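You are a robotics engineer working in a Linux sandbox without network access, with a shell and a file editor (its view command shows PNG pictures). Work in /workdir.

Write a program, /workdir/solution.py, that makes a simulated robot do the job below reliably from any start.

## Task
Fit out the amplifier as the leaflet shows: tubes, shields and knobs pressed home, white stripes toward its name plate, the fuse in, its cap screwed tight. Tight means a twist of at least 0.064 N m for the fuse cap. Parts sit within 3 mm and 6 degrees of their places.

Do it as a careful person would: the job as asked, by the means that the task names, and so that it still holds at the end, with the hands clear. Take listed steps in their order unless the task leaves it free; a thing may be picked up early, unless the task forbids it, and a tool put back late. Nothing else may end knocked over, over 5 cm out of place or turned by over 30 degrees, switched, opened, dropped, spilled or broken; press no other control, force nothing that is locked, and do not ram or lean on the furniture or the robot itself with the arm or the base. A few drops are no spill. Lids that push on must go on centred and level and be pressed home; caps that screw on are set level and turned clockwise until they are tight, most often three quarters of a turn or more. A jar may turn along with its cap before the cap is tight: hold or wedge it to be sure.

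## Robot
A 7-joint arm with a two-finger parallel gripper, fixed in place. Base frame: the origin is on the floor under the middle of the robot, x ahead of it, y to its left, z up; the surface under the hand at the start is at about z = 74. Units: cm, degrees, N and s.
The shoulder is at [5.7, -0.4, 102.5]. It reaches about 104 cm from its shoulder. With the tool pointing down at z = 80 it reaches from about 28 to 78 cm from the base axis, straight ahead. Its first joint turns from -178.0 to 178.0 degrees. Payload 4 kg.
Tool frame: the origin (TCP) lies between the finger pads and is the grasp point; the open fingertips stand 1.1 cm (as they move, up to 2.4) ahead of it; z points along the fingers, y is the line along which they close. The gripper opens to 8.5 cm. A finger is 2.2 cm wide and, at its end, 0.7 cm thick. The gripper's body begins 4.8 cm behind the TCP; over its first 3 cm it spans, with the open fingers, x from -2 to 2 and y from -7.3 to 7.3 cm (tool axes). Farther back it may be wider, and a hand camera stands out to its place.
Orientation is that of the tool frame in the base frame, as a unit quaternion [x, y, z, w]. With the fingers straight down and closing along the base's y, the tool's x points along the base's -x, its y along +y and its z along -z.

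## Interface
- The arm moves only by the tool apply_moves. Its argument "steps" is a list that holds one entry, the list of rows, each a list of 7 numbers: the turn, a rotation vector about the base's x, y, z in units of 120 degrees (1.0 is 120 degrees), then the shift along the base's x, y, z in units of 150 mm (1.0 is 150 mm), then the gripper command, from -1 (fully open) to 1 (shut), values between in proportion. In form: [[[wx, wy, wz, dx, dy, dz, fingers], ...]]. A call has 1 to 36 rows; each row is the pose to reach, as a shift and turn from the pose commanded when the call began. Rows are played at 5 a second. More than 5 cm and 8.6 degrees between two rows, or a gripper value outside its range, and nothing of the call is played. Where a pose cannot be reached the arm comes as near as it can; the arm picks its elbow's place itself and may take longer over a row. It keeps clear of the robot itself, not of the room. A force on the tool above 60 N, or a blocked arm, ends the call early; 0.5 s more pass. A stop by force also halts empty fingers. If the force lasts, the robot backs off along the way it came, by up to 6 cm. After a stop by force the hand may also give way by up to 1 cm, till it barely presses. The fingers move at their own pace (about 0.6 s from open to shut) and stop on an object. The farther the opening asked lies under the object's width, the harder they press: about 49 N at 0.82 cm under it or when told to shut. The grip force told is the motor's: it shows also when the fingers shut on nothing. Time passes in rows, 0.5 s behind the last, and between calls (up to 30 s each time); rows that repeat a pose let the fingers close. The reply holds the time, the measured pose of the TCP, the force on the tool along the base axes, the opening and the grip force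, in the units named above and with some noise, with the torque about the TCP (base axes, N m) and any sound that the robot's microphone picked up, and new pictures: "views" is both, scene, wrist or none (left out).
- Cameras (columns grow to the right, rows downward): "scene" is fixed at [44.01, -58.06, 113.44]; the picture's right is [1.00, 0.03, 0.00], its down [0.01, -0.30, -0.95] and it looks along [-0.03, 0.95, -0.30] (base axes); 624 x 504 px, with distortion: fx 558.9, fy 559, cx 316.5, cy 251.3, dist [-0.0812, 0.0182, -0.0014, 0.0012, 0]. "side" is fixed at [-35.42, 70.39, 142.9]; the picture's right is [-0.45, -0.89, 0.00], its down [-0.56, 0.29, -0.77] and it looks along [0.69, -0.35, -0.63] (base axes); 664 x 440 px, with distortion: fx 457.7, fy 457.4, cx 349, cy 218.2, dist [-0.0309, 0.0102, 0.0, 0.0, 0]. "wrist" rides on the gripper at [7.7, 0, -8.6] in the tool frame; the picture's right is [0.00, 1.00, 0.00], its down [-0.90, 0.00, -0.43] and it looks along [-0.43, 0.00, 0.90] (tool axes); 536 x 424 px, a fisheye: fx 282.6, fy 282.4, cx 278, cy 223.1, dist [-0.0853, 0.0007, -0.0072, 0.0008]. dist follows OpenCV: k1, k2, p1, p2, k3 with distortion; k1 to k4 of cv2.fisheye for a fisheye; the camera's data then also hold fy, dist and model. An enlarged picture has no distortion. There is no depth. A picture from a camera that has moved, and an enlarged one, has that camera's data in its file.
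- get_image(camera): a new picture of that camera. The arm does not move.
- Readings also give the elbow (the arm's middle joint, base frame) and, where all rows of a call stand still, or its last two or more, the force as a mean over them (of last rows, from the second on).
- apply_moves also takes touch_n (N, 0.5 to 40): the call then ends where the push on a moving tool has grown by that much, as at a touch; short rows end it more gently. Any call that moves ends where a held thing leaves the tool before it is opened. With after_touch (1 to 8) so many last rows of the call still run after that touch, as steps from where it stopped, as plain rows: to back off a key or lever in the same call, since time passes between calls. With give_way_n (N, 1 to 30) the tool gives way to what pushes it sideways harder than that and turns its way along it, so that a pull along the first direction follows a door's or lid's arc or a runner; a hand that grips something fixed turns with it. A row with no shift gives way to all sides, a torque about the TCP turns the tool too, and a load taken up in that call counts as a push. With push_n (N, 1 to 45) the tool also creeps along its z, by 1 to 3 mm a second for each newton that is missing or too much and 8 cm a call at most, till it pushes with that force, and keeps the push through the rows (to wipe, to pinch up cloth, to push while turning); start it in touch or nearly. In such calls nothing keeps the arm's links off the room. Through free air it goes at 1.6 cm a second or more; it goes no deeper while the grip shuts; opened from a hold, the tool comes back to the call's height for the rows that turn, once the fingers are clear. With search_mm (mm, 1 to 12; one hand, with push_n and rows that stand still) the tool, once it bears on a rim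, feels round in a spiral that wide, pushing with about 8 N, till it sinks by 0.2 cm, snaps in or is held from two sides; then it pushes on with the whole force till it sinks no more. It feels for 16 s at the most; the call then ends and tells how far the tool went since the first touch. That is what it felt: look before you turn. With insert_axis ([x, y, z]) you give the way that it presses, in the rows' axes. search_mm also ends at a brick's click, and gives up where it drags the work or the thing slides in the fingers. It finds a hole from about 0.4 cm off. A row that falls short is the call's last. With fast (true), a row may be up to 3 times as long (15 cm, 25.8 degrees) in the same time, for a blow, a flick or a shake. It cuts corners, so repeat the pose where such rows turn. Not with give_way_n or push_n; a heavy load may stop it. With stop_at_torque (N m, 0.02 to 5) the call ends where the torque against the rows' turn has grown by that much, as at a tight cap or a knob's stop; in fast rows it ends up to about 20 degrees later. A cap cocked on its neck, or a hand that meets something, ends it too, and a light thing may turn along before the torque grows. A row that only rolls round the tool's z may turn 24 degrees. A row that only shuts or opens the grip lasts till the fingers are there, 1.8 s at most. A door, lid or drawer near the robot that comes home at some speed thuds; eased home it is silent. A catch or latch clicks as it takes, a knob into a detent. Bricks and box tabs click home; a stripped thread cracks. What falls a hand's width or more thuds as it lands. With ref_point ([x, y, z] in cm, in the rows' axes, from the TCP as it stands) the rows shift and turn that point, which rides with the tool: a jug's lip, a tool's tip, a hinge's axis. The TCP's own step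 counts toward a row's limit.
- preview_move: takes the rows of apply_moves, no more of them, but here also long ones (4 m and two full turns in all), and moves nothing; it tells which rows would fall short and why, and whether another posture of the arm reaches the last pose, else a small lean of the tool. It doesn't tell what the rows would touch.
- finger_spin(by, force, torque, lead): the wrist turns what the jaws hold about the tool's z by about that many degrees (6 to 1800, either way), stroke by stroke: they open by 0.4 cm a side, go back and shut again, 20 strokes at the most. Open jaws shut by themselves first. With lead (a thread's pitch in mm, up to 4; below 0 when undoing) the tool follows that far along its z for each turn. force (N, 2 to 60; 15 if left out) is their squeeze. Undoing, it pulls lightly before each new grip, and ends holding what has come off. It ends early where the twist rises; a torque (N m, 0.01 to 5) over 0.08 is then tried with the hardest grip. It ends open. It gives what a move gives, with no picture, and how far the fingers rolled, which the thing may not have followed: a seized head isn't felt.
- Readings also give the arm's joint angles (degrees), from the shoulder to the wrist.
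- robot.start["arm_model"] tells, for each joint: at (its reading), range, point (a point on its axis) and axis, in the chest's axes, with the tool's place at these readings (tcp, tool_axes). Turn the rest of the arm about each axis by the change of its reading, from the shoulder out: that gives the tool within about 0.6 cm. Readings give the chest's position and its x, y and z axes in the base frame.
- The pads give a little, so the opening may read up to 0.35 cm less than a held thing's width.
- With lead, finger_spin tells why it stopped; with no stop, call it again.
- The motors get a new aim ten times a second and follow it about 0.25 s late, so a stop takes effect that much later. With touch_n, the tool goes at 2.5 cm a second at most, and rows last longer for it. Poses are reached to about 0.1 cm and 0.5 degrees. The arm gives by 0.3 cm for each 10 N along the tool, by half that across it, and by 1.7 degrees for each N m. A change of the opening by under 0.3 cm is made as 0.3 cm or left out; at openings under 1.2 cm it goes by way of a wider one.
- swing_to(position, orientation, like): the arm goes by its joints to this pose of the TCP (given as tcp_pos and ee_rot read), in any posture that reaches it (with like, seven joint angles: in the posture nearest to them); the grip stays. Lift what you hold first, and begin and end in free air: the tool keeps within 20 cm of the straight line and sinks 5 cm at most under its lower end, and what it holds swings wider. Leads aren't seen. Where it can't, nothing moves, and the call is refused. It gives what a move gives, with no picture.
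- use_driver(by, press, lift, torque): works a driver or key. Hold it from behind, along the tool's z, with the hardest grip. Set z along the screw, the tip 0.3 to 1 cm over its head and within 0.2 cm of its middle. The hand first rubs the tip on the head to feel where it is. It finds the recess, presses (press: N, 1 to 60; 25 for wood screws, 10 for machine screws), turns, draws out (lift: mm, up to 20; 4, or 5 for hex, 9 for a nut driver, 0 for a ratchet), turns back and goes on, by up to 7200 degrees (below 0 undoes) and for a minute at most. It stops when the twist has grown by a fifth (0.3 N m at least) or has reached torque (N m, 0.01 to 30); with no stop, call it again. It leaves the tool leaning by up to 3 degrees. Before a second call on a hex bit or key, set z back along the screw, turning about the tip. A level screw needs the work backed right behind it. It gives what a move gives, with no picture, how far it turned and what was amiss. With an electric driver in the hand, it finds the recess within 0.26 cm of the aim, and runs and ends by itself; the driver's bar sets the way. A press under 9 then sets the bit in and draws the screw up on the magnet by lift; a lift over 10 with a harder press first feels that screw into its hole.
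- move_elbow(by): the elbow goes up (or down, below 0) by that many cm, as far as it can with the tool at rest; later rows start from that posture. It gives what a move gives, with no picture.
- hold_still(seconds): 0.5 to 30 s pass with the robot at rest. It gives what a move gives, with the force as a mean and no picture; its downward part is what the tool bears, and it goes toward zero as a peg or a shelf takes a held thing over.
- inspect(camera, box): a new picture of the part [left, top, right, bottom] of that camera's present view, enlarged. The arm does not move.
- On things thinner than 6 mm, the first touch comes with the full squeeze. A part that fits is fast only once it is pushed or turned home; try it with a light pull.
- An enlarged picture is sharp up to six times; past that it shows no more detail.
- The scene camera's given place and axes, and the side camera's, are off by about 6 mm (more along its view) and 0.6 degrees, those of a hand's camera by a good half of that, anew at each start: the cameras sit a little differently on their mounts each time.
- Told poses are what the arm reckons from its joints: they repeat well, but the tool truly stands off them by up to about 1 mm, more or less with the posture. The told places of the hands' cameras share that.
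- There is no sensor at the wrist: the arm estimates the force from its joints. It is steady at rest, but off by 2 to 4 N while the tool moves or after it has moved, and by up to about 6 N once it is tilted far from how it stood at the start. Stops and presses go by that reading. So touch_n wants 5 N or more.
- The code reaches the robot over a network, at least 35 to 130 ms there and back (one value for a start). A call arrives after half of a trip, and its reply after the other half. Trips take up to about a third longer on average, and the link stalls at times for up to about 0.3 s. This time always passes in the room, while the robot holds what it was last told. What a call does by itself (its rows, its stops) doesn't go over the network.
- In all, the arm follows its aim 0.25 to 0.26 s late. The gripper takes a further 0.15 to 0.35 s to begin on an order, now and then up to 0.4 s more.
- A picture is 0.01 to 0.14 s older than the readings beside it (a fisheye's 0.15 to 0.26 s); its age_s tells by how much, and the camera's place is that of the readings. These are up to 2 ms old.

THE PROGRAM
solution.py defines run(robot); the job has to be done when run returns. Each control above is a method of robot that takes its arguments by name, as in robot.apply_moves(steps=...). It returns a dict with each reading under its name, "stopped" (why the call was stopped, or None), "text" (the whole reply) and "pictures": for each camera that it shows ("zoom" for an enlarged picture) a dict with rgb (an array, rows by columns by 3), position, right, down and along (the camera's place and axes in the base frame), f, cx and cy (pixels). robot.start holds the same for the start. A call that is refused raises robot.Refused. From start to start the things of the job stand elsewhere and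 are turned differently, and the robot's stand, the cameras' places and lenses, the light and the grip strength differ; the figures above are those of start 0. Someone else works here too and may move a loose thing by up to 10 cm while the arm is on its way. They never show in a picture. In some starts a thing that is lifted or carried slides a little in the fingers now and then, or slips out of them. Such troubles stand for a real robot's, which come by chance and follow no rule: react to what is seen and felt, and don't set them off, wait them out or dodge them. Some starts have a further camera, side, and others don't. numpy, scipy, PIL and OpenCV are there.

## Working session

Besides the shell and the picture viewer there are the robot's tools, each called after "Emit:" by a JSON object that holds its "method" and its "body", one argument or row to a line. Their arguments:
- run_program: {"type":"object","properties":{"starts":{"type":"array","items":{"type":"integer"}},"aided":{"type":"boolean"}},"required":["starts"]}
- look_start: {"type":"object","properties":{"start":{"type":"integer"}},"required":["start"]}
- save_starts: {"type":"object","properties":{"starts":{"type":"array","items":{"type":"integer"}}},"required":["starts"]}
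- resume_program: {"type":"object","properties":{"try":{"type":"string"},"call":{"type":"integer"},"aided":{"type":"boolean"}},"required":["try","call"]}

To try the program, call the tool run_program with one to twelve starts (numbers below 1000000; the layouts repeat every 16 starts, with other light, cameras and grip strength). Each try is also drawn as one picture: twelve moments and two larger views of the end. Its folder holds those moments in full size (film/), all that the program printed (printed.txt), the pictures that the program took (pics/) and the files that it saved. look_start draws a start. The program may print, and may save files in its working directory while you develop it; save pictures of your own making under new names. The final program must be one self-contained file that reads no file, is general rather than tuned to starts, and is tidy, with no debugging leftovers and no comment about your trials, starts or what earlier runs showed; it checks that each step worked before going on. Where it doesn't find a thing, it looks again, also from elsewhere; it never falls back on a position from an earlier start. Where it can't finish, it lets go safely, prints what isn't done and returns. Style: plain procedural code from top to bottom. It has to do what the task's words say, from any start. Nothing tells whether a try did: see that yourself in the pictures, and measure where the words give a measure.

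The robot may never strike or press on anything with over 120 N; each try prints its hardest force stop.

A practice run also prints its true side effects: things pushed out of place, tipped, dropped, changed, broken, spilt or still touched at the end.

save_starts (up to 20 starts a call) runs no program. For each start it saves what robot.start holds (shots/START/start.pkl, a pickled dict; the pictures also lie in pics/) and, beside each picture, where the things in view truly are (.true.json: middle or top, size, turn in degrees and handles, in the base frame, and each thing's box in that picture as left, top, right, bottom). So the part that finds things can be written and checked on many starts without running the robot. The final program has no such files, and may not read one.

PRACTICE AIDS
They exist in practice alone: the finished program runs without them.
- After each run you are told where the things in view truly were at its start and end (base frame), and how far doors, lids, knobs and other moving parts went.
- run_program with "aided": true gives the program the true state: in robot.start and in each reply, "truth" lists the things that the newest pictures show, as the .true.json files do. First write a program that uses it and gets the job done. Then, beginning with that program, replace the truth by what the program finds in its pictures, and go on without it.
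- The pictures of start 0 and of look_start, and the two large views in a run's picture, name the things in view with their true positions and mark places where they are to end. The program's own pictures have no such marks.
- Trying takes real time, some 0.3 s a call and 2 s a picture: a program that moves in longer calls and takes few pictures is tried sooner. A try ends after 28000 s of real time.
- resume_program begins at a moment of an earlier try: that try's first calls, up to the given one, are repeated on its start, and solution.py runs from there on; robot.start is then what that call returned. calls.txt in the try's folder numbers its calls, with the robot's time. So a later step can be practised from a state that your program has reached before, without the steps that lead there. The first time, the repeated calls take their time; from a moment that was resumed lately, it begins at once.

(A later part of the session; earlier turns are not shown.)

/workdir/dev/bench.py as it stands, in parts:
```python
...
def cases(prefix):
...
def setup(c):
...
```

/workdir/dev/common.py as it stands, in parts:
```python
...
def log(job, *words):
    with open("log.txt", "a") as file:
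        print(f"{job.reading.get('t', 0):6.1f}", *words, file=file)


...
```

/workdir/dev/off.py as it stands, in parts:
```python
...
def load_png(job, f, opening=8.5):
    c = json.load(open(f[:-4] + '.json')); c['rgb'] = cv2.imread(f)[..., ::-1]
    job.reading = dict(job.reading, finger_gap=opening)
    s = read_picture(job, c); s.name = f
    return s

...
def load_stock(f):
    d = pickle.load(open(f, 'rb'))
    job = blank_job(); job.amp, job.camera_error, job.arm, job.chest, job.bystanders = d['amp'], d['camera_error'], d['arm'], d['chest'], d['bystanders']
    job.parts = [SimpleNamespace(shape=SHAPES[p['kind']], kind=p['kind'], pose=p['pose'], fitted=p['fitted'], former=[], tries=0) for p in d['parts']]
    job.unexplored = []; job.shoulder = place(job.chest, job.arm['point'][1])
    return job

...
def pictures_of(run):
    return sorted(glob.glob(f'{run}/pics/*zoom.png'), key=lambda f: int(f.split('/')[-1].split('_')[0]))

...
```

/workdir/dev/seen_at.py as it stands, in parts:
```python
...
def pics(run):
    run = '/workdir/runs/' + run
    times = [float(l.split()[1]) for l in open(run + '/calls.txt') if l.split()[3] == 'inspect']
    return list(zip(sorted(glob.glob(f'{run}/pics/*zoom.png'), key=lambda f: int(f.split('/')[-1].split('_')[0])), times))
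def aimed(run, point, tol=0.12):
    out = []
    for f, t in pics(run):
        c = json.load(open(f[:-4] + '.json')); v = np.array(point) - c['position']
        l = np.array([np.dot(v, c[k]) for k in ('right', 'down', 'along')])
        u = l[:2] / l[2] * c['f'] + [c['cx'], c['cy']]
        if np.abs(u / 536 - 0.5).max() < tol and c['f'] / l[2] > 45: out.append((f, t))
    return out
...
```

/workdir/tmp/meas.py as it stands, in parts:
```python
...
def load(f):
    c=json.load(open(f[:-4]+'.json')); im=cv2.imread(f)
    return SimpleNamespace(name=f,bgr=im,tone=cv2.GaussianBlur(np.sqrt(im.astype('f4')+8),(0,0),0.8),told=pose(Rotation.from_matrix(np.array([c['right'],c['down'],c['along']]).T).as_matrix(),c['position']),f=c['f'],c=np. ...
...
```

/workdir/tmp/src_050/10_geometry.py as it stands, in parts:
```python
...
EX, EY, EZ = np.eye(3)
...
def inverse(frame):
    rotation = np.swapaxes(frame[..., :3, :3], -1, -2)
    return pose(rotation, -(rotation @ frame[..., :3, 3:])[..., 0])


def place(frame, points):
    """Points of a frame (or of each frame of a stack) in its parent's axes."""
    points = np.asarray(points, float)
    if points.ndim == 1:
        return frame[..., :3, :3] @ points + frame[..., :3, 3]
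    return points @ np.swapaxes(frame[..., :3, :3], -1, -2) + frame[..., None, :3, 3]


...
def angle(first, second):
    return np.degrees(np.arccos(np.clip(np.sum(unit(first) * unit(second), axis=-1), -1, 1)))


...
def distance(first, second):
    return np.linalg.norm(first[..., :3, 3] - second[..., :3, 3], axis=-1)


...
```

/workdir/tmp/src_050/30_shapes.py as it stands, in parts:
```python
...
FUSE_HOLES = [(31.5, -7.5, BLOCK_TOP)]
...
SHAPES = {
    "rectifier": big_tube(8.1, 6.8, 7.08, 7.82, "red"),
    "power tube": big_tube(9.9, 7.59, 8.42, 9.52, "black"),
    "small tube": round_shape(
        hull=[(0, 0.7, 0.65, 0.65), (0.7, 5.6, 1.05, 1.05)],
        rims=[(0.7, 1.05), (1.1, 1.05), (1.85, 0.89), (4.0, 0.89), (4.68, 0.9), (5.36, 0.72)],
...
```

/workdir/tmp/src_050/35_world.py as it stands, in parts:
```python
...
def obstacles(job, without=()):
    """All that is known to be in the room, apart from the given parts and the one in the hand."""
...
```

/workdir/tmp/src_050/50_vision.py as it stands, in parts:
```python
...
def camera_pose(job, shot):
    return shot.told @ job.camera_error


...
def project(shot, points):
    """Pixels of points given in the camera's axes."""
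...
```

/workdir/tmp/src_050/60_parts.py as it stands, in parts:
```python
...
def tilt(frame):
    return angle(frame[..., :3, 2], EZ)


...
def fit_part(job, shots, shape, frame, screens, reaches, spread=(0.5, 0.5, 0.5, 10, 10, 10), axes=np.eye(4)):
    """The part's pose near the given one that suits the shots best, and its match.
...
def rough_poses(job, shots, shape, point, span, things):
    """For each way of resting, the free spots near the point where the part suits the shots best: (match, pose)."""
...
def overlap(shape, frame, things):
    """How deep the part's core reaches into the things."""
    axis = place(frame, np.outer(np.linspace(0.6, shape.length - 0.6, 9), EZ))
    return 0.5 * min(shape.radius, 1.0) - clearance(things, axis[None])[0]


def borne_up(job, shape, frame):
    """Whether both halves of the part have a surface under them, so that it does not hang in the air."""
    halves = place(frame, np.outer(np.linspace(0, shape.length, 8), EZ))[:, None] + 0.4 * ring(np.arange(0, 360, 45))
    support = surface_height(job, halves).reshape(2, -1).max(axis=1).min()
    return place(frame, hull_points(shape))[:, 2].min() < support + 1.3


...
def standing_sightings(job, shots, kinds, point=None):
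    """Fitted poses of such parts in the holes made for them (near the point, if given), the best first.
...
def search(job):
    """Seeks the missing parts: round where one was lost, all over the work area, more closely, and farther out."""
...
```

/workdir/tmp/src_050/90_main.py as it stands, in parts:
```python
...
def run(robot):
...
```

```bash
cd /workdir && cat tmp/k2_?.txt | python3 -c "
import sys,re,collections,numpy as np
d=collections.defaultdict(list)
for l in sys.stdin:
    m=re.match(r'\d+ [\d.]+ (.*) tilt (\d+) true ([\d.-]+)',l); d[m[1]].append(float(m[3]))
for k,v in d.items(): print(k,len(v),np.sort(v)[:6],np.median(v))
"
cat > tmp/k3.py <<'EOF'
exec(open('/workdir/dev/bench.py').read())
reaches=[0.8, 0.7, 0.6, 0.5, 0.4, 0.3, 0.25, 0.2, 0.12, 0.08]
for c in list(cases(sys.argv[2]))[int(sys.argv[1])::2]:
    job,shots,spot,part=setup(c); things=obstacles(job)
    if part is not None: continue
    row=[]
    for kind in SHAPES:
        shape=SHAPES[kind]; tried=[]; ms=[]
        for _,f in sorted(rough_poses(job,shots,shape,spot,1.6,things),key=lambda g:-g[0]):
            new=all(angle(f[:3,2],o[:3,2])>25 or distance(f,o)>2 for o in tried)
            if len(tried)<(30 if new else 5):
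                tried.append(f); g,m=fit_part(job,shots,shape,f,things,reaches)
                ms.append(m if overlap(shape,g,things)<0 and borne_up(job,shape,g) else -1)
        if ms and max(ms)>0.2: row.append((kind,round(float(max(ms[:10])),2),round(float(max(ms)),2)))
    print(c.run[-3:],c.t,c.spot,row,flush=True)
EOF
(OMP_NUM_THREADS=1 python3 tmp/k3.py 0 050 > tmp/k3_0.txt & OMP_NUM_THREADS=1 python3 tmp/k3.py 1 050 > tmp/k3_1.txt; wait); cat tmp/k3_?.txt | sort | grep -v '\[\]$'; cat tmp/k3_?.txt | wc -l
```

```text
shield 35 [0.49 0.56 0.58 0.59 0.6  0.6 ] 0.68
knob 26 [0.49 0.51 0.54 0.56 0.57 0.59] 0.72
rectifier 12 [0.43 0.45 0.53 0.56 0.58 0.59] 0.595
fuse cap 12 [0.5  0.66 0.66 0.67 0.68 0.68] 0.7
power tube 10 [0.44 0.49 0.51 0.54 0.55 0.57] 0.56
288 211.8 [ 28.1 -14.8  75. ] [('shield', 0.26, 0.26), ('fuse cap', 0.31, 0.31), ('knob', 0.2, 0.2)]
288 222.4 [29.6 -7.6 76.2] [('shield', 0.1, 0.21)]
290 137.2 [29.6 -7.6 76.2] [('shield', 0.26, 0.26), ('fuse', 0.18, 0.25)]
291 205.7 [-20.8  10.7  76.2] [('shield', 0.22, 0.22), ('fuse cap', 0.32, 0.32), ('knob', 0.21, 0.21)]
293 236.8 [17.6 14.6 75. ] [('small tube', 0.24, 0.24), ('shield', 0.32, 0.32), ('fuse', 0.21, 0.21)]
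293 249.3 [29.6 -7.3 76.2] [('shield', 0.11, 0.21), ('fuse', -1.0, 0.24)]
293 260.2 [24.5 14.6 75. ] [('shield', 0.28, 0.28), ('fuse', 0.23, 0.23)]
293 267.8 [34.4 14.3 75. ] [('shield', 0.35, 0.35)]
293 280.1 [-31.9 -11.5  76.2] [('small tube', 0.2, 0.2), ('shield', 0.24, 0.24)]
293 338.2 [16.4  5.9 81.2] [('shield', 0.28, 0.28), ('fuse', 0.3, 0.3)]
293 344.3 [29.6 -7.6 76.2] [('small tube', 0.22, 0.22), ('shield', 0.23, 0.23), ('fuse', -1.0, 0.21)]
293 354.4 [17.6 14.6 75. ] [('small tube', 0.26, 0.26), ('shield', 0.24, 0.27)]
293 362.9 [-16.3   7.1  81.2] [('shield', 0.28, 0.28), ('fuse', 0.3, 0.3)]
293 380.4 [-7.   6.2 81.2] [('shield', 0.2, 0.22)]
293 386.8 [-1.9  6.2 81.2] [('shield', 0.26, 0.31)]
293 393.9 [34.4 14.6 75. ] [('shield', 0.37, 0.37)]
293 410.4 [ 8.9  5.  81.2] [('shield', 0.28, 0.28)]
293 496.9 [67.5  4.2 75. ] [('fuse', 0.2, 0.2)]
293 505.1 [66.9 -5.1 75. ] [('fuse', 0.2, 0.2), ('fuse cap', 0.26, 0.26)]
293 512.1 [ 66.9 -18.9  75. ] [('small tube', 0.22, 0.22), ('fuse', 0.2, 0.2)]
293 527.9 [ 29.4 -30.6  75. ] [('fuse', 0.24, 0.24)]
293 545.6 [ -9.  -32.4  75. ] [('small tube', 0.2, 0.2), ('fuse', 0.21, 0.21), ('fuse cap', 0.32, 0.32)]
293 558.8 [-54.9 -13.8  75. ] [('small tube', 0.23, 0.23), ('fuse', 0.31, 0.31), ('fuse cap', 0.33, 0.33), ('knob', 0.25, 0.25)]
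293 566.5 [-55.5  -3.   75. ] [('small tube', 0.22, 0.22), ('fuse cap', 0.36, 0.36), ('knob', 0.25, 0.25)]
293 573.5 [-54.9  -7.2  75. ] [('rectifier', 0.21, 0.21), ('power tube', 0.24, 0.24), ('small tube', 0.28, 0.28), ('shield', 0.29, 0.29), ('fuse', 0.31, 0.31), ('fuse cap', 0.47, 0.47), ('knob', 0.3, 0.3)]
293 607.0 [-58.2   0.6  75. ] [('fuse', 0.2, 0.2)]
293 613.6 [-56.4   7.8  75. ] [('fuse cap', 0.22, 0.22)]
293 624.0 [-58.5   8.1  75. ] [('fuse cap', 0.26, 0.26), ('knob', 0.21, 0.21)]
293 630.8 [-58.2  10.8  75. ] [('fuse', 0.21, 0.21), ('fuse cap', 0.22, 0.22)]
293 639.4 [-57.6  17.4  75. ] [('fuse', 0.22, 0.22)]
293 651.0 [-55.8  25.2  75. ] [('fuse', 0.21, 0.21), ('fuse cap', 0.21, 0.21), ('knob', 0.23, 0.23)]
293 665.2 [-56.1  27.6  75. ] [('rectifier', 0.36, 0.36), ('power tube', 0.18, 0.21), ('shield', 0.37, 0.37), ('fuse', 0.28, 0.28), ('fuse cap', 0.5, 0.5), ('knob', 0.27, 0.27)]
38
```

```bash
cd /workdir && cat > tmp/k4.py <<'EOF'
exec(open('/workdir/dev/bench.py').read())
import collections
T=collections.defaultdict(list); F=collections.defaultdict(list)
for run in sorted(glob.glob(f'/workdir/runs/{sys.argv[1]}_*')):
    d=pickle.load(open(run+'/stock.pkl','rb')); job=load_stock(run+'/stock.pkl'); job.offset=np.mean(d['offsets'],axis=0)
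    parts=job.parts; job.parts=[]
    shots=[load_png(job,f) for f in pictures_of(run)[6:16]]
    for m,kind,frame in standing_sightings(job,shots,list(SHAPES)):
        there=[p for p in parts if distance(p.pose,frame)<0.5 and tilt(p.pose)<8]
        (T if there and there[0].kind==kind else F)[kind+(' (other kind there)' if there and there[0].kind!=kind else '')].append(round(float(m),2))
for k,v in T.items(): print('true',k,sorted(v)[:8],np.median(v))
for k,v in F.items(): print('false',k,sorted(v)[-8:],np.median(v))
EOF
python3 tmp/k4.py 050; grep -h "located" runs/0{21,22,27,28,30,50}_*/log.txt | python3 -c "
import sys,re,collections,numpy as np
d=collections.defaultdict(list)
for l in sys.stdin:
    m=re.search(r'located (.*) ([\d.-]+) ([\d.]+)$',l.strip()); d[m[1]].append(float(m[2]))
for k,v in d.items():
    v=np.array(v); print(k,len(v),np.sort(v[(v>0.2)&(v<0.44)]),np.median(v))
"
```

```text
true small tube [0.4, 0.41, 0.46, 0.48, 0.49, 0.5, 0.51, 0.53] 0.56
true power tube [0.39, 0.53, 0.54, 0.56, 0.57, 0.57, 0.58, 0.59] 0.585
true fuse [0.29, 0.33, 0.33, 0.35, 0.35, 0.35, 0.35, 0.35] 0.35
false rectifier (other kind there) [0.37, 0.41, 0.43, 0.43, 0.47, 0.48, 0.49, 0.58] 0.39
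false power tube [0.15, 0.15, 0.16, 0.17, 0.17, 0.17, 0.18, 0.19] -0.10500000000000001
false rectifier [0.08, 0.08, 0.22, 0.23, 0.25, 0.25, 0.25, 0.28] -0.055
rectifier 172 [0.21 0.25 0.3  0.38 0.4  0.4  0.4 ] 0.59
power tube 220 [0.21 0.22 0.23 0.24 0.24 0.24 0.25 0.25 0.26 0.28 0.28 0.3  0.35 0.35
 0.37 0.39 0.42 0.43 0.43] 0.58
shield 274 [0.21 0.23 0.23 0.25 0.25 0.25 0.26 0.26 0.27 0.27 0.27 0.27 0.28 0.28
 0.28 0.29 0.29 0.29 0.29 0.29 0.29 0.3  0.3  0.3  0.3  0.31 0.31 0.31
 0.31 0.31 0.32 0.32 0.32 0.32 0.32 0.33 0.33 0.34 0.34 0.35 0.36 0.36
 0.37 0.37 0.38 0.38 0.38 0.39 0.39 0.4  0.4  0.42] 0.63
fuse cap 111 [0.24 0.24 0.27 0.28 0.29 0.3  0.35 0.35 0.37 0.39] 0.7
knob 174 [0.29 0.37 0.4  0.42 0.43] 0.69
small tube 24 [] 0.16
fuse 51 [0.3  0.39 0.41 0.41 0.41 0.41 0.42 0.42 0.42 0.43 0.43 0.43 0.43 0.43
 0.43 0.43] 0.5
```

```bash
cd /workdir && cat > tmp/k5.py <<'EOF'
exec(open('/workdir/dev/bench.py').read())
sys.path.insert(0,'/workdir/dev'); import seen_at
for run in sorted(glob.glob(f'/workdir/runs/{sys.argv[1]}_*')):
    d=pickle.load(open(run+'/stock.pkl','rb')); job=load_stock(run+'/stock.pkl'); job.offset=np.mean(d['offsets'],axis=0)
    job.parts=[]; spot=place(job.amp,FUSE_HOLES[0])+EZ
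    fs=[(f,t) for f,t in seen_at.aimed(run.split('/')[-1],spot,0.06) if t<d['t']] or [(f,t) for f,t in seen_at.pics(run.split('/')[-1]) if t<d['t']]
    out=[]
    for f,t in seen_at.pics(run.split('/')[-1]):
        if t>d['t']: break
        c=json.load(open(f[:-4]+'.json'))
        if np.linalg.norm(np.array(c['position'])-spot)<30:
            s=load_png(job,f); u=project(s,place(inverse(camera_pose(job,s)),spot))
            if np.abs(u-268).max()<40: out.append((t,[round(float(m),2) for m,_,_ in standing_sightings(job,[s],['fuse'],spot)]))
    L=[l.split() for l in open(run+'/log.txt')]; i=[k for k,w in enumerate(L) if w[1:3]==['=====','fuse']][0]
    print(run[-3:],out,[' '.join(w[1:4]) for w in L[i:i+14] if w[1] in('last','held','check','located')])
EOF
python3 tmp/k5.py 050
```

```text
288 [] ['last look 0.52', 'held 0.43 foot', 'held 0.43 foot', 'check 0.54 [-0.02', 'located fuse cap', 'last look -0.38']
289 [] ['last look 0.53', 'held 0.42 foot', 'held 0.46 foot', 'check 0.59 [0.01', 'located fuse cap', 'last look 0.55']
290 [] ['last look 0.6', 'held 0.49 foot', 'held 0.49 foot', 'check 0.5 [', 'located fuse cap', 'last look -0.38']
291 [] ['last look 0.53', 'held 0.47 foot', 'held 0.47 foot', 'check 0.54 [-0.01', 'located fuse cap', 'last look 0.62']
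292 [] ['last look 0.6', 'held 0.42 foot', 'held 0.52 foot', 'check 0.62 [-0.02', 'located fuse cap', 'last look -0.39']
293 [(249.3, [0.54]), (341.5, []), (344.4, [0.6])] ['last look 0.58', 'held 0.5 foot', 'held 0.48 foot', 'check 0.52 [-0.01', 'located fuse cap', 'last look 0.63']
294 [] ['last look 0.68', 'held 0.44 foot', 'held 0.51 foot', 'check 0.41 [-0.08', 'located fuse cap', 'last look 0.61']
295 [] ['last look 0.56', 'held 0.42 foot', 'held 0.46 foot', 'check 0.61 [-0.03', 'located fuse cap', 'last look 0.64']
296 [] ['last look 0.62', 'held 0.52 foot', 'held 0.56 foot', 'check 0.53 [-0.', 'located fuse cap', 'last look 0.69']
297 [] ['last look 0.58', 'held 0.5 foot', 'held 0.52 foot', 'check 0.49 [-0.04', 'located fuse cap', 'last look 0.69']
298 [] ['last look 0.6', 'held 0.43 foot', 'held 0.46 foot', 'check 0.48 [-0.01', 'located fuse cap', 'last look 0.56']
299 [] ['last look 0.64', 'held 0.53 foot', 'held 0.56 foot', 'check 0.53 [-0.04', 'located fuse cap', 'last look 0.76']
```

```bash
cd /workdir && cat > tmp/k6.py <<'EOF'
exec(open('/workdir/dev/bench.py').read())
sys.path.insert(0,'/workdir/dev'); import seen_at
for run in sorted(glob.glob(f'/workdir/runs/{sys.argv[1]}_*')):
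    d=pickle.load(open(run+'/stock.pkl','rb')); job=load_stock(run+'/stock.pkl'); job.offset=np.mean(d['offsets'],axis=0)
    job.parts=[]; spot=place(job.amp,FUSE_HOLES[0])+EZ; out=[]
    for i,(f,t) in enumerate(seen_at.pics(run.split('/')[-1])[:27]):
        s=load_png(job,f); r=standing_sightings(job,[s],['fuse'],spot)
        if r: out.append((i,round(float(r[0][0]),2),round(float(np.linalg.norm(s.told[:3,3]-spot)))))
    print(run[-3:],out)
EOF
python3 tmp/k6.py 050
```

```text
288 [(9, 0.49, 37), (10, 0.28, 37), (21, 0.4, 25), (22, 0.35, 25), (24, 0.49, 25)]
289 [(9, 0.4, 37), (10, 0.3, 38), (23, 0.4, 25)]
290 [(9, 0.42, 37), (10, 0.24, 38), (25, 0.5, 25)]
291 [(9, 0.44, 37), (10, 0.28, 38), (25, 0.42, 25)]
292 [(9, 0.4, 37), (10, 0.22, 38), (12, 0.41, 43), (25, 0.52, 25)]
293 [(4, 0.19, 52), (9, 0.52, 37), (10, 0.18, 38), (18, 0.31, 51), (23, 0.48, 25), (24, 0.4, 25), (25, 0.51, 25), (26, 0.58, 22)]
294 [(4, 0.35, 52), (9, 0.43, 37), (10, 0.25, 38), (12, 0.43, 43)]
295 [(9, 0.58, 37), (10, 0.28, 38), (12, 0.43, 43), (17, 0.44, 50)]
296 [(9, 0.44, 37), (10, 0.26, 38), (25, 0.51, 25)]
297 [(4, 0.18, 52), (9, 0.46, 37), (10, 0.18, 38), (12, 0.41, 43), (23, 0.51, 25), (24, 0.36, 25)]
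298 [(9, 0.35, 37), (10, 0.23, 38), (25, 0.51, 25)]
299 [(9, 0.38, 37), (10, 0.28, 38), (18, 0.36, 51), (25, 0.54, 25), (26, 0.49, 25)]
```

```bash
cd /workdir && ls src && wc -l src/*.py && cat final.sh build.sh
```

```text
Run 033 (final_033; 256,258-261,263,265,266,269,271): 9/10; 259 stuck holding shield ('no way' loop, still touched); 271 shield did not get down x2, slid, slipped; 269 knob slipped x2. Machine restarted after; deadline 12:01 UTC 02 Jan
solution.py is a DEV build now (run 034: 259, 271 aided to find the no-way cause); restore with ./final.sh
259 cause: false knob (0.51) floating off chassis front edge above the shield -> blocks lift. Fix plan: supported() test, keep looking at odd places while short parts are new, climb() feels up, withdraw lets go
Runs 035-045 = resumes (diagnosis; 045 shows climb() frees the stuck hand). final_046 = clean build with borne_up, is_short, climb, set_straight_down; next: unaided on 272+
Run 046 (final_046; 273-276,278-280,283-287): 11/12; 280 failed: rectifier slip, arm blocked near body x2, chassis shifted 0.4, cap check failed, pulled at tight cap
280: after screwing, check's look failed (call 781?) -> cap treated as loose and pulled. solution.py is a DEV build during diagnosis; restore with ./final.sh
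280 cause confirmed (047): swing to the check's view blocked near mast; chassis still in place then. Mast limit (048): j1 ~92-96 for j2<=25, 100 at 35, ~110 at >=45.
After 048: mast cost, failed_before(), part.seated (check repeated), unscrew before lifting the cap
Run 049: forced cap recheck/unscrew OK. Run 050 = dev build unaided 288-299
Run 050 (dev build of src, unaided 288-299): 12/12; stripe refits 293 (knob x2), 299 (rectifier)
00_head.py
10_geometry.py
20_kinematics.py
30_shapes.py
35_world.py
40_motion.py
50_vision.py
55_amplifier.py
60_parts.py
65_stripes.py
70_planning.py
80_handling.py
85_fitting.py
90_main.py
    20 src/00_head.py
    87 src/10_geometry.py
    52 src/20_kinematics.py
   106 src/30_shapes.py
   143 src/35_world.py
   184 src/40_motion.py
   270 src/50_vision.py
   149 src/55_amplifier.py
   386 src/60_parts.py
    48 src/65_stripes.py
   199 src/70_planning.py
   249 src/80_handling.py
   154 src/85_fitting.py
    45 src/90_main.py
  2092 total
#!/bin/bash
# final.sh -> solution.py without the dev lines
cd /workdir; cat src/*.py | grep -vE '^\s*(log|state|record|watch|keep)\(' | python3 -c "import sys; open('solution.py','w').write(sys.stdin.read().rstrip()+'\n')"
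python3 -m py_compile solution.py
#!/bin/bash
# build.sh [extra dev files]  -> solution.py
cd /workdir; cat src/*.py "$@" > solution.py; python3 -m py_compile solution.py
```

```bash
cd /workdir && cat src/00_head.py src/30_shapes.py src/35_world.py
```

```text
"""Fits out the tube amplifier in the order of its leaflet.

The hand camera finds the amplifier and is calibrated on its sockets. Every part is found by fitting its
outline to pictures, stood upright first if it lies, taken from above, measured in the hand, pressed or
screwed home, and checked in place. Lengths are in cm, angles in degrees, poses are 4 x 4 matrices.
"""
from contextlib import contextmanager, suppress
from types import SimpleNamespace

import cv2
import numpy as np
from scipy import ndimage
from scipy.optimize import least_squares
from scipy.spatial.transform import Rotation


class Trouble(Exception):
    """A step did not work out; the message says how."""


# ---------------------------------------------------------------- the things and their sizes

# The amplifier's frame lies on the floor under the middle of the chassis; the name plate faces its -y.
TABLE_TOP, BOARD_TOP, BLOCK_TOP, RACK_TOP, CHASSIS_TOP = 74.0, 75.2, 76.4, 76.6, 80.2
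SURFACES = [((-200, 200), (-200, 200), TABLE_TOP), ((-36, 36), (-14, 14), BOARD_TOP), ((30, 33), (-9, -6), BLOCK_TOP),
            ((-34.5, -22), (-11, 11), RACK_TOP), ((-17, 17), (-10, 10), CHASSIS_TOP)]
FURNITURE = [((-200, -54.5), (-200, -19.8), 89.5), ((-200, -60), (-8, 80), 112)]  # the cabinet and plant by the table
BIG_SOCKETS = [(x, 5.5, 81.4) for x in (-5.2, 0.0, 5.2)]
SMALL_SOCKETS = [(x, -1.8, 81.1) for x in (-5.5, 0.0, 5.5)]
FUSE_HOLDER = (-12.45, -5.0, 82.0)
SHAFTS = [(7.0, -7.2, 81.75), (13.5, -7.2, 81.75)]
BIG_HOLES = [(-31.5, y, RACK_TOP) for y in (-7.5, 0.0, 7.5)]
SMALL_HOLES = [(-24.5, y, RACK_TOP) for y in (-7.5, 0.0, 7.5)]
FUSE_HOLES = [(31.5, -7.5, BLOCK_TOP)]
LEAFLET_FACE = np.array([[-21, 0, 74.4], [21, 0, 74.4], [21, 15, 100.4], [-21, 15, 100.4]])
BASKET_RIM = np.array([[-12.4, -15.4, 83], [12.4, -15.4, 83], [12.4, 15.4, 83], [-12.4, 15.4, 83]])


def round_shape(hull, rims, sides=None, opaque=None, paint=(), stripe=None, lie=90, **more):
    """A thing that is round about its z axis, made of pieces (foot, head, radius at foot, radius at head).

    hull: the room it takes; rims: the circles (height, radius) that it shows; sides: the pieces whose sides
    show; opaque: the pieces that hide others; paint: pieces with their colour; lie: its tilt when it lies.
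    """
    sides = sides or hull
    return SimpleNamespace(hull=hull, rims=np.array(rims), sides=sides, opaque=np.array(opaque or sides), paint=paint,
                           length=hull[-1][1], radius=max(max(piece[2:]) for piece in hull), stripe=stripe,
                           stripe_seen=False, lie=lie, **more)


def stripe_along(corners, width):
    """A stripe on a part's -y side through these corners (radius, height): its points, directions and normals."""
    corners = np.array([[0, -radius, height] for radius, height in corners])
    points = np.vstack([np.linspace(start, end, 13)[2:-2] for start, end in zip(corners, corners[1:])])
    directions = np.repeat(unit(np.diff(corners, axis=0)), 9, axis=0)
    return SimpleNamespace(points=points, directions=directions, normals=np.cross(EX, directions), width=width)


def big_tube(length, upper_disc, shoulder, crown, colour):
    base, cone = (1.0, 2.98, 1.58, 1.58), (shoulder, crown, 1.57, 1.13)
    return round_shape(
        hull=[(0, 1.0, 0.98, 0.98), (1.0, shoulder + 0.3, 1.6, 1.6), (shoulder + 0.3, length, 1.3, 1.3)],
        rims=[(1.0, 1.58), (2.98, 1.58), (3.73, 1.355), (upper_disc, 1.355), (crown - 0.07, 1.1)],
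        sides=[base, (3.5, shoulder, 1.58, 1.58), cone],
        opaque=[(0, 1.0, 0.9, 0.9), base, (3.65, 3.73, 1.35, 1.35), (3.73, upper_disc, 0.7, 0.7),
                (upper_disc - 0.08, upper_disc, 1.35, 1.35), (shoulder - 0.1, crown - 0.07, 1.45, 1.1)],
        paint=[(base, colour)], width=3.16, grip=(1.0, shoulder), holes=BIG_HOLES, sink=1.0, seat=80.4,
        stripe=stripe_along([(1.62, 1.1), (1.62, 2.88)], 0.4))


# A part's origin is the middle of its foot, and its stripe faces its -y. grip: between which
# heights it may be held; holes: where it can stand, sink: how deep; seat: its foot's height when it is home.
SHAPES = {
    "rectifier": big_tube(8.1, 6.8, 7.08, 7.82, "red"),
    "power tube": big_tube(9.9, 7.59, 8.42, 9.52, "black"),
    "small tube": round_shape(
        hull=[(0, 0.7, 0.65, 0.65), (0.7, 5.6, 1.05, 1.05)],
        rims=[(0.7, 1.05), (1.1, 1.05), (1.85, 0.89), (4.0, 0.89), (4.68, 0.9), (5.36, 0.72)],
        sides=[(0.7, 4.68, 1.05, 1.05), (4.68, 5.36, 0.9, 0.72)],
        opaque=[(0, 0.7, 0.6, 0.6), (0.7, 1.1, 1.05, 1.05), (1.77, 1.85, 0.89, 0.89), (1.85, 4.0, 0.5, 0.5),
                (3.92, 4.0, 0.89, 0.89), (4.68, 5.36, 0.9, 0.72)],
        width=2.1, grip=(1.4, 4.7), holes=SMALL_HOLES, sink=0.7, seat=80.4),
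    "shield": round_shape(
        hull=[(0, 6.4, 1.44, 1.44)], rims=[(0, 1.3), (0, 1.44), (1.1, 1.47), (6.4, 1.44), (6.4, 0.49)],
        paint=[((0, 6.4, 1.44, 1.44), "metal")], width=2.88, grip=(1.3, 6.4), holes=[], sink=0.0, seat=80.2),
    "fuse": round_shape(
        hull=[(0, 3.2, 0.315, 0.315)], rims=[(height, 0.315) for height in (0, 0.62, 2.58, 3.2)],
        sides=[(0, 3.2, 0.305, 0.305), (0.62, 2.58, 0.04, 0.04)],
        opaque=[(0, 0.62, 0.31, 0.31), (2.58, 3.2, 0.31, 0.31)],
        width=0.63, grip=(0.0, 3.2), holes=FUSE_HOLES, sink=1.2, seat=80.2),
    "fuse cap": round_shape(
        hull=[(0, 1.15, 1.15, 1.15), (1.15, 3.0, 1.19, 1.19)], rims=[(0, 0.81), (0, 1.15), (2.96, 1.14), (3.0, 0.825)],
        opaque=[(0, 2.96, 1.15, 1.15)],
        paint=[((0, 3.0, 1.15, 1.15), "black"), ((3.0, 3.01, 0.8, 0.0), "yellow"), ((-0.01, 0, 0.0, 1.1), "black")],
        width=2.36, grip=(0.2, 3.0), holes=[], sink=0.0, seat=80.8),
    "knob": round_shape(
        hull=[(0, 0.42, 1.24, 1.24), (0.42, 1.83, 1.06, 1.05)], rims=[(0, 0.33), (0, 1.24), (0.42, 1.24), (1.83, 1.03)],
        paint=[((0.42, 1.83, 1.06, 1.05), "black"), ((1.83, 1.84, 1.0, 0.1), "black"), ((-0.01, 0, 0.1, 1.2), "black")],
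        width=2.12, grip=(0.5, 1.8), holes=[], sink=0.0, seat=80.5, lie=100,
        stripe=stripe_along([(1.09, 0.42), (1.09, 1.86), (0.08, 1.86)], 0.24)),
}

# Fittings have their origin at their top.
BIG_SOCKET = round_shape(hull=[(-1.2, 0, 1.653, 1.653)], rims=[(0, 1.653), (0, 1.06)])
SMALL_SOCKET = round_shape(hull=[(-0.9, 0, 1.223, 1.223)], rims=[(0, 1.223), (0, 0.73)])
HOLDER = round_shape(hull=[(-1.8, -1.45, 1.1, 1.1), (-1.45, 0, 0.68, 0.68)],
                     rims=[(-1.8, 1.1), (-1.45, 1.1), (0, 0.68), (0, 0.46)])
SHAFT = round_shape(hull=[(-1.55, -1.35, 0.6, 0.6), (-1.35, 0, 0.3, 0.3)], rims=[(-1.35, 0.295)],
                    sides=[(-1.35, -0.25, 0.295, 0.295)])
FITTINGS = ([(BIG_SOCKET, spot) for spot in BIG_SOCKETS] + [(SMALL_SOCKET, spot) for spot in SMALL_SOCKETS]
            + [(HOLDER, FUSE_HOLDER)] + [(SHAFT, spot) for spot in SHAFTS])

# The leaflet's steps: the kind of part and the fitting that it goes to.
STEPS = ([("rectifier", FITTINGS[0])] + [("power tube", fitting) for fitting in FITTINGS[1:3]]
         + [(kind, fitting) for kind in ("small tube", "shield") for fitting in FITTINGS[3:6]]
         + [("fuse", FITTINGS[6]), ("fuse cap", FITTINGS[6])] + [("knob", fitting) for fitting in FITTINGS[7:]])
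CAP_TRAVEL, CAP_PITCH, CAP_TORQUE = 0.45, 1.5, 0.15  # cm of thread, mm a turn, N m
DOWN = 0.48  # a part that stands higher than this over its seat is stuck on a rim
WORK_AREA = ((-53.5, -20.5), (54.0, 25.0))
CLEAR_MATCH, SURE_MATCH, FAINT_MATCH = 0.5, 0.38, 0.25

# The hand camera's place on the tool, as its readings give it.
CAMERA_MOUNT = pose(np.array([[0, 1, 0], [-0.9026, 0, -0.4305], [-0.4305, 0, 0.9026]]).T, (7.7, 0, -8.63))
FULL_OPENING = 8.5


# ---------------------------------------------------------------- obstacles

def box(frame, *spans):
    """An obstacle (pose of its middle, half sizes, whether it is round) from its spans along x, y and z."""
    low, high = np.sort(np.array(spans, float)).T
    return frame @ shift((low + high) / 2), (high - low) / 2, False


def drum(frame, radius, heights):
    return box(frame, (-radius, radius), (-radius, radius), heights)[:2] + (True,)


def hull_drums(shape, frame):
    return [drum(frame, max(lower, upper), (foot, head)) for foot, head, lower, upper in shape.hull]


def fixed_things(job):
    found = [box(job.amp, xs, ys, (0, top)) for xs, ys, top in SURFACES + FURNITURE] + job.bystanders
    for side in (-1, 1):
        found.append(box(job.amp, (9.3 * side, 16.1 * side), (3.7, 7.7), (CHASSIS_TOP, 87.2)))
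        found.append(box(job.amp, (9.8 * side, 15.6 * side), (2.2, 9.2), (CHASSIS_TOP, 86.8)))
    for shape, spot in FITTINGS:
        found += hull_drums(shape, job.amp @ shift(spot))
    return found


def obstacles(job, without=()):
    """All that is known to be in the room, apart from the given parts and the one in the hand."""
    column = [drum(shift(place(job.chest, job.arm["point"][0]) * [1, 1, 0]), 9.0, (0, 110))]
    found = column if job.amp is None else column + fixed_things(job)
    for part in job.parts:
        if part is not job.held and not any(part is other for other in without):
            found += hull_drums(part.shape, part.pose)
    return found


def clearance(things, points, margins=0.0, cap=3.0):
    """For each row of points (rows x points x 3), the least room left between its points and the things."""
    flat = points.reshape(-1, 3).astype(np.float32)
    margins = np.broadcast_to(margins, points.shape[:-1]).ravel()
    room = np.full(len(flat), cap, np.float32)
    for frame, half, is_round in things:
        extent = np.abs(frame[:3, :3]) @ half + cap
        near = np.flatnonzero(flat[:, 2] - margins < frame[2, 3] + extent[2])
        for axis in (0, 1):
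            near = near[np.abs(flat[near, axis] - frame[axis, 3]) - margins[near] < extent[axis]]
        local = np.abs(place(inverse(frame), flat[near]))
        if is_round:
            local, half = np.column_stack([np.hypot(local[:, 0], local[:, 1]), local[:, 2]]), half[1:]
        beyond = local - half
        gap = np.linalg.norm(np.maximum(beyond, 0), axis=1) + np.minimum(beyond.max(axis=1), 0)
        room[near] = np.minimum(room[near], gap - margins[near])
    return room.reshape(points.shape[:-1]).min(axis=-1)


def ray_spans(things, starts, rays, shrink=0.0):
    """Where each ray enters and leaves each thing, in lengths of the ray (things x rays); a miss leaves first."""
    frames = inverse(np.array([thing[0] for thing in things]))
    half = np.array([thing[1] for thing in things])[:, None] - shrink
    is_round = np.array([thing[2] for thing in things])
    starts = place(frames, np.broadcast_to(starts, rays.shape))
    rays = rays @ np.swapaxes(frames[:, :3, :3], 1, 2) + 1e-9
    midway, reach = -starts / rays, half / np.abs(rays)
    flat_starts, flat_rays = starts[is_round, :, :2], rays[is_round, :, :2]
    pace = np.sum(flat_rays ** 2, axis=-1)
    closest = -np.sum(flat_starts * flat_rays, axis=-1) / pace
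    inside = (half[is_round, :, 0] ** 2 - np.sum((flat_starts + closest[..., None] * flat_rays) ** 2, axis=-1)) / pace
    midway[is_round, :, :2] = closest[..., None]
    reach[is_round, :, :2] = (np.sign(inside) * np.sqrt(np.abs(inside)))[..., None]
    return (midway - reach).max(axis=-1), (midway + reach).min(axis=-1)


def out_of_sight(things, points, eye):
    hidden = []
    for batch in np.array_split(points, len(points) // 2000 + 1):
        enter, leave = ray_spans(things, batch, eye - batch, shrink=0.06)
        hidden.append(np.any((enter < leave) & (leave > 0) & (enter < 1), axis=0))
    return np.concatenate(hidden)


def surface_height(job, points):
    """The height of the surface under each point."""
    x, y, _ = np.moveaxis(place(inverse(job.amp), points), -1, 0)
    height = np.zeros(x.shape)
    for (left, right), (front, back), top in SURFACES:
        height[(x > left) & (x < right) & (y > front) & (y < back)] = top
    return height


def fingertip_reach(opening):
    """How far the fingertips stand ahead of the TCP at this opening."""
    return np.sqrt(5.75 ** 2 - (opening / 2 - 0.57) ** 2) - 3.3


def hand_boxes(opening, tool=np.eye(4)):
    """The fingers from their tips back (four boxes each), then the palm and what is mounted on the hand."""
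    tip, inner = fingertip_reach(opening), opening / 2
    found = []
    for width, outer, heights in ((1.1, inner + 0.75, (tip - 0.8, tip)),
                                  (1.1, inner + 1.35, (tip - 4.2, tip - 0.7)),
                                  (1.5, inner + 3.2, (tip - 5.6, tip - 4.1)),
                                  (1.95, inner / 2 + 5.3, (-8.6, tip - 5.6))):
        found += [box(tool, (-width, width), (side * inner, side * outer), heights) for side in (-1, 1)]
    return found + [box(tool, (-2, 2), (-2, 2), (-9, -4.8)), box(tool, (-5.3, -3), (-1.7, 1.7), (-11.8, -8.1)),
                    box(tool, (6.5, 9.8), (-1.3, 1.3), (-14.1, -8.3)), box(tool, (3, 7.8), (-4.5, 4.5), (-16.4, -14.1))]


def fingertips(opening):
    """Points on the edges of the fingers' ends in the tool's frame."""
    lattice = grid([-1, 0, 1], [-1, 1], [-1, 1])
    return np.vstack([place(frame, lattice * half) for frame, half, _ in hand_boxes(opening)[:2]])


def hand_points(opening):
    """Points all over the hand and wrist in the tool's frame, and the room that each needs."""
    points, margins = [], []
    fineness = [(0.56, 0.0)] * 2 + [(0.85, 0.1)] * 2 + [(1.5, 0.35)] * 5 + [(1.7, 0.7)] * 3
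    for (frame, half, _), (spacing, margin) in zip(hand_boxes(opening), fineness):
        lattice = grid(*[np.linspace(-1, 1, int(np.ceil(2 * size / spacing)) + 1) for size in half])
        lattice = lattice[np.abs(lattice).max(axis=1) == 1]
        points.append(place(frame, lattice * half))
        margins.append(np.full(len(lattice), margin))
    points.append(np.outer([-11.5, -14, -17, -20, -24, -28, -31], EZ))
    margins.append([4.6, 4.6, 4.8, 5.0, 5.5, 6.0, 7.0])
    return np.vstack(points), np.concatenate(margins)


def hull_points(shape):
    """Points all over a part, in its own frame."""
    return np.vstack([ring(np.arange(0, 360, 30)) * max(lower, upper) + height * EZ
                      for foot, head, lower, upper in shape.hull
                      for height in np.linspace(foot, head, int(head - foot) + 2)])


def hand_clearance(job, tools, opening, things):
    """The room round the hand, with the part that it holds, at each of the tool's poses."""
    points, margins = hand_points(opening)
    if job.held:
        carried = place(job.in_hand, hull_points(job.held.shape))
        points, margins = np.vstack([points, carried]), np.concatenate([margins, np.zeros(len(carried))])
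    return clearance(things + job.unexplored, place(tools, points), margins)
```

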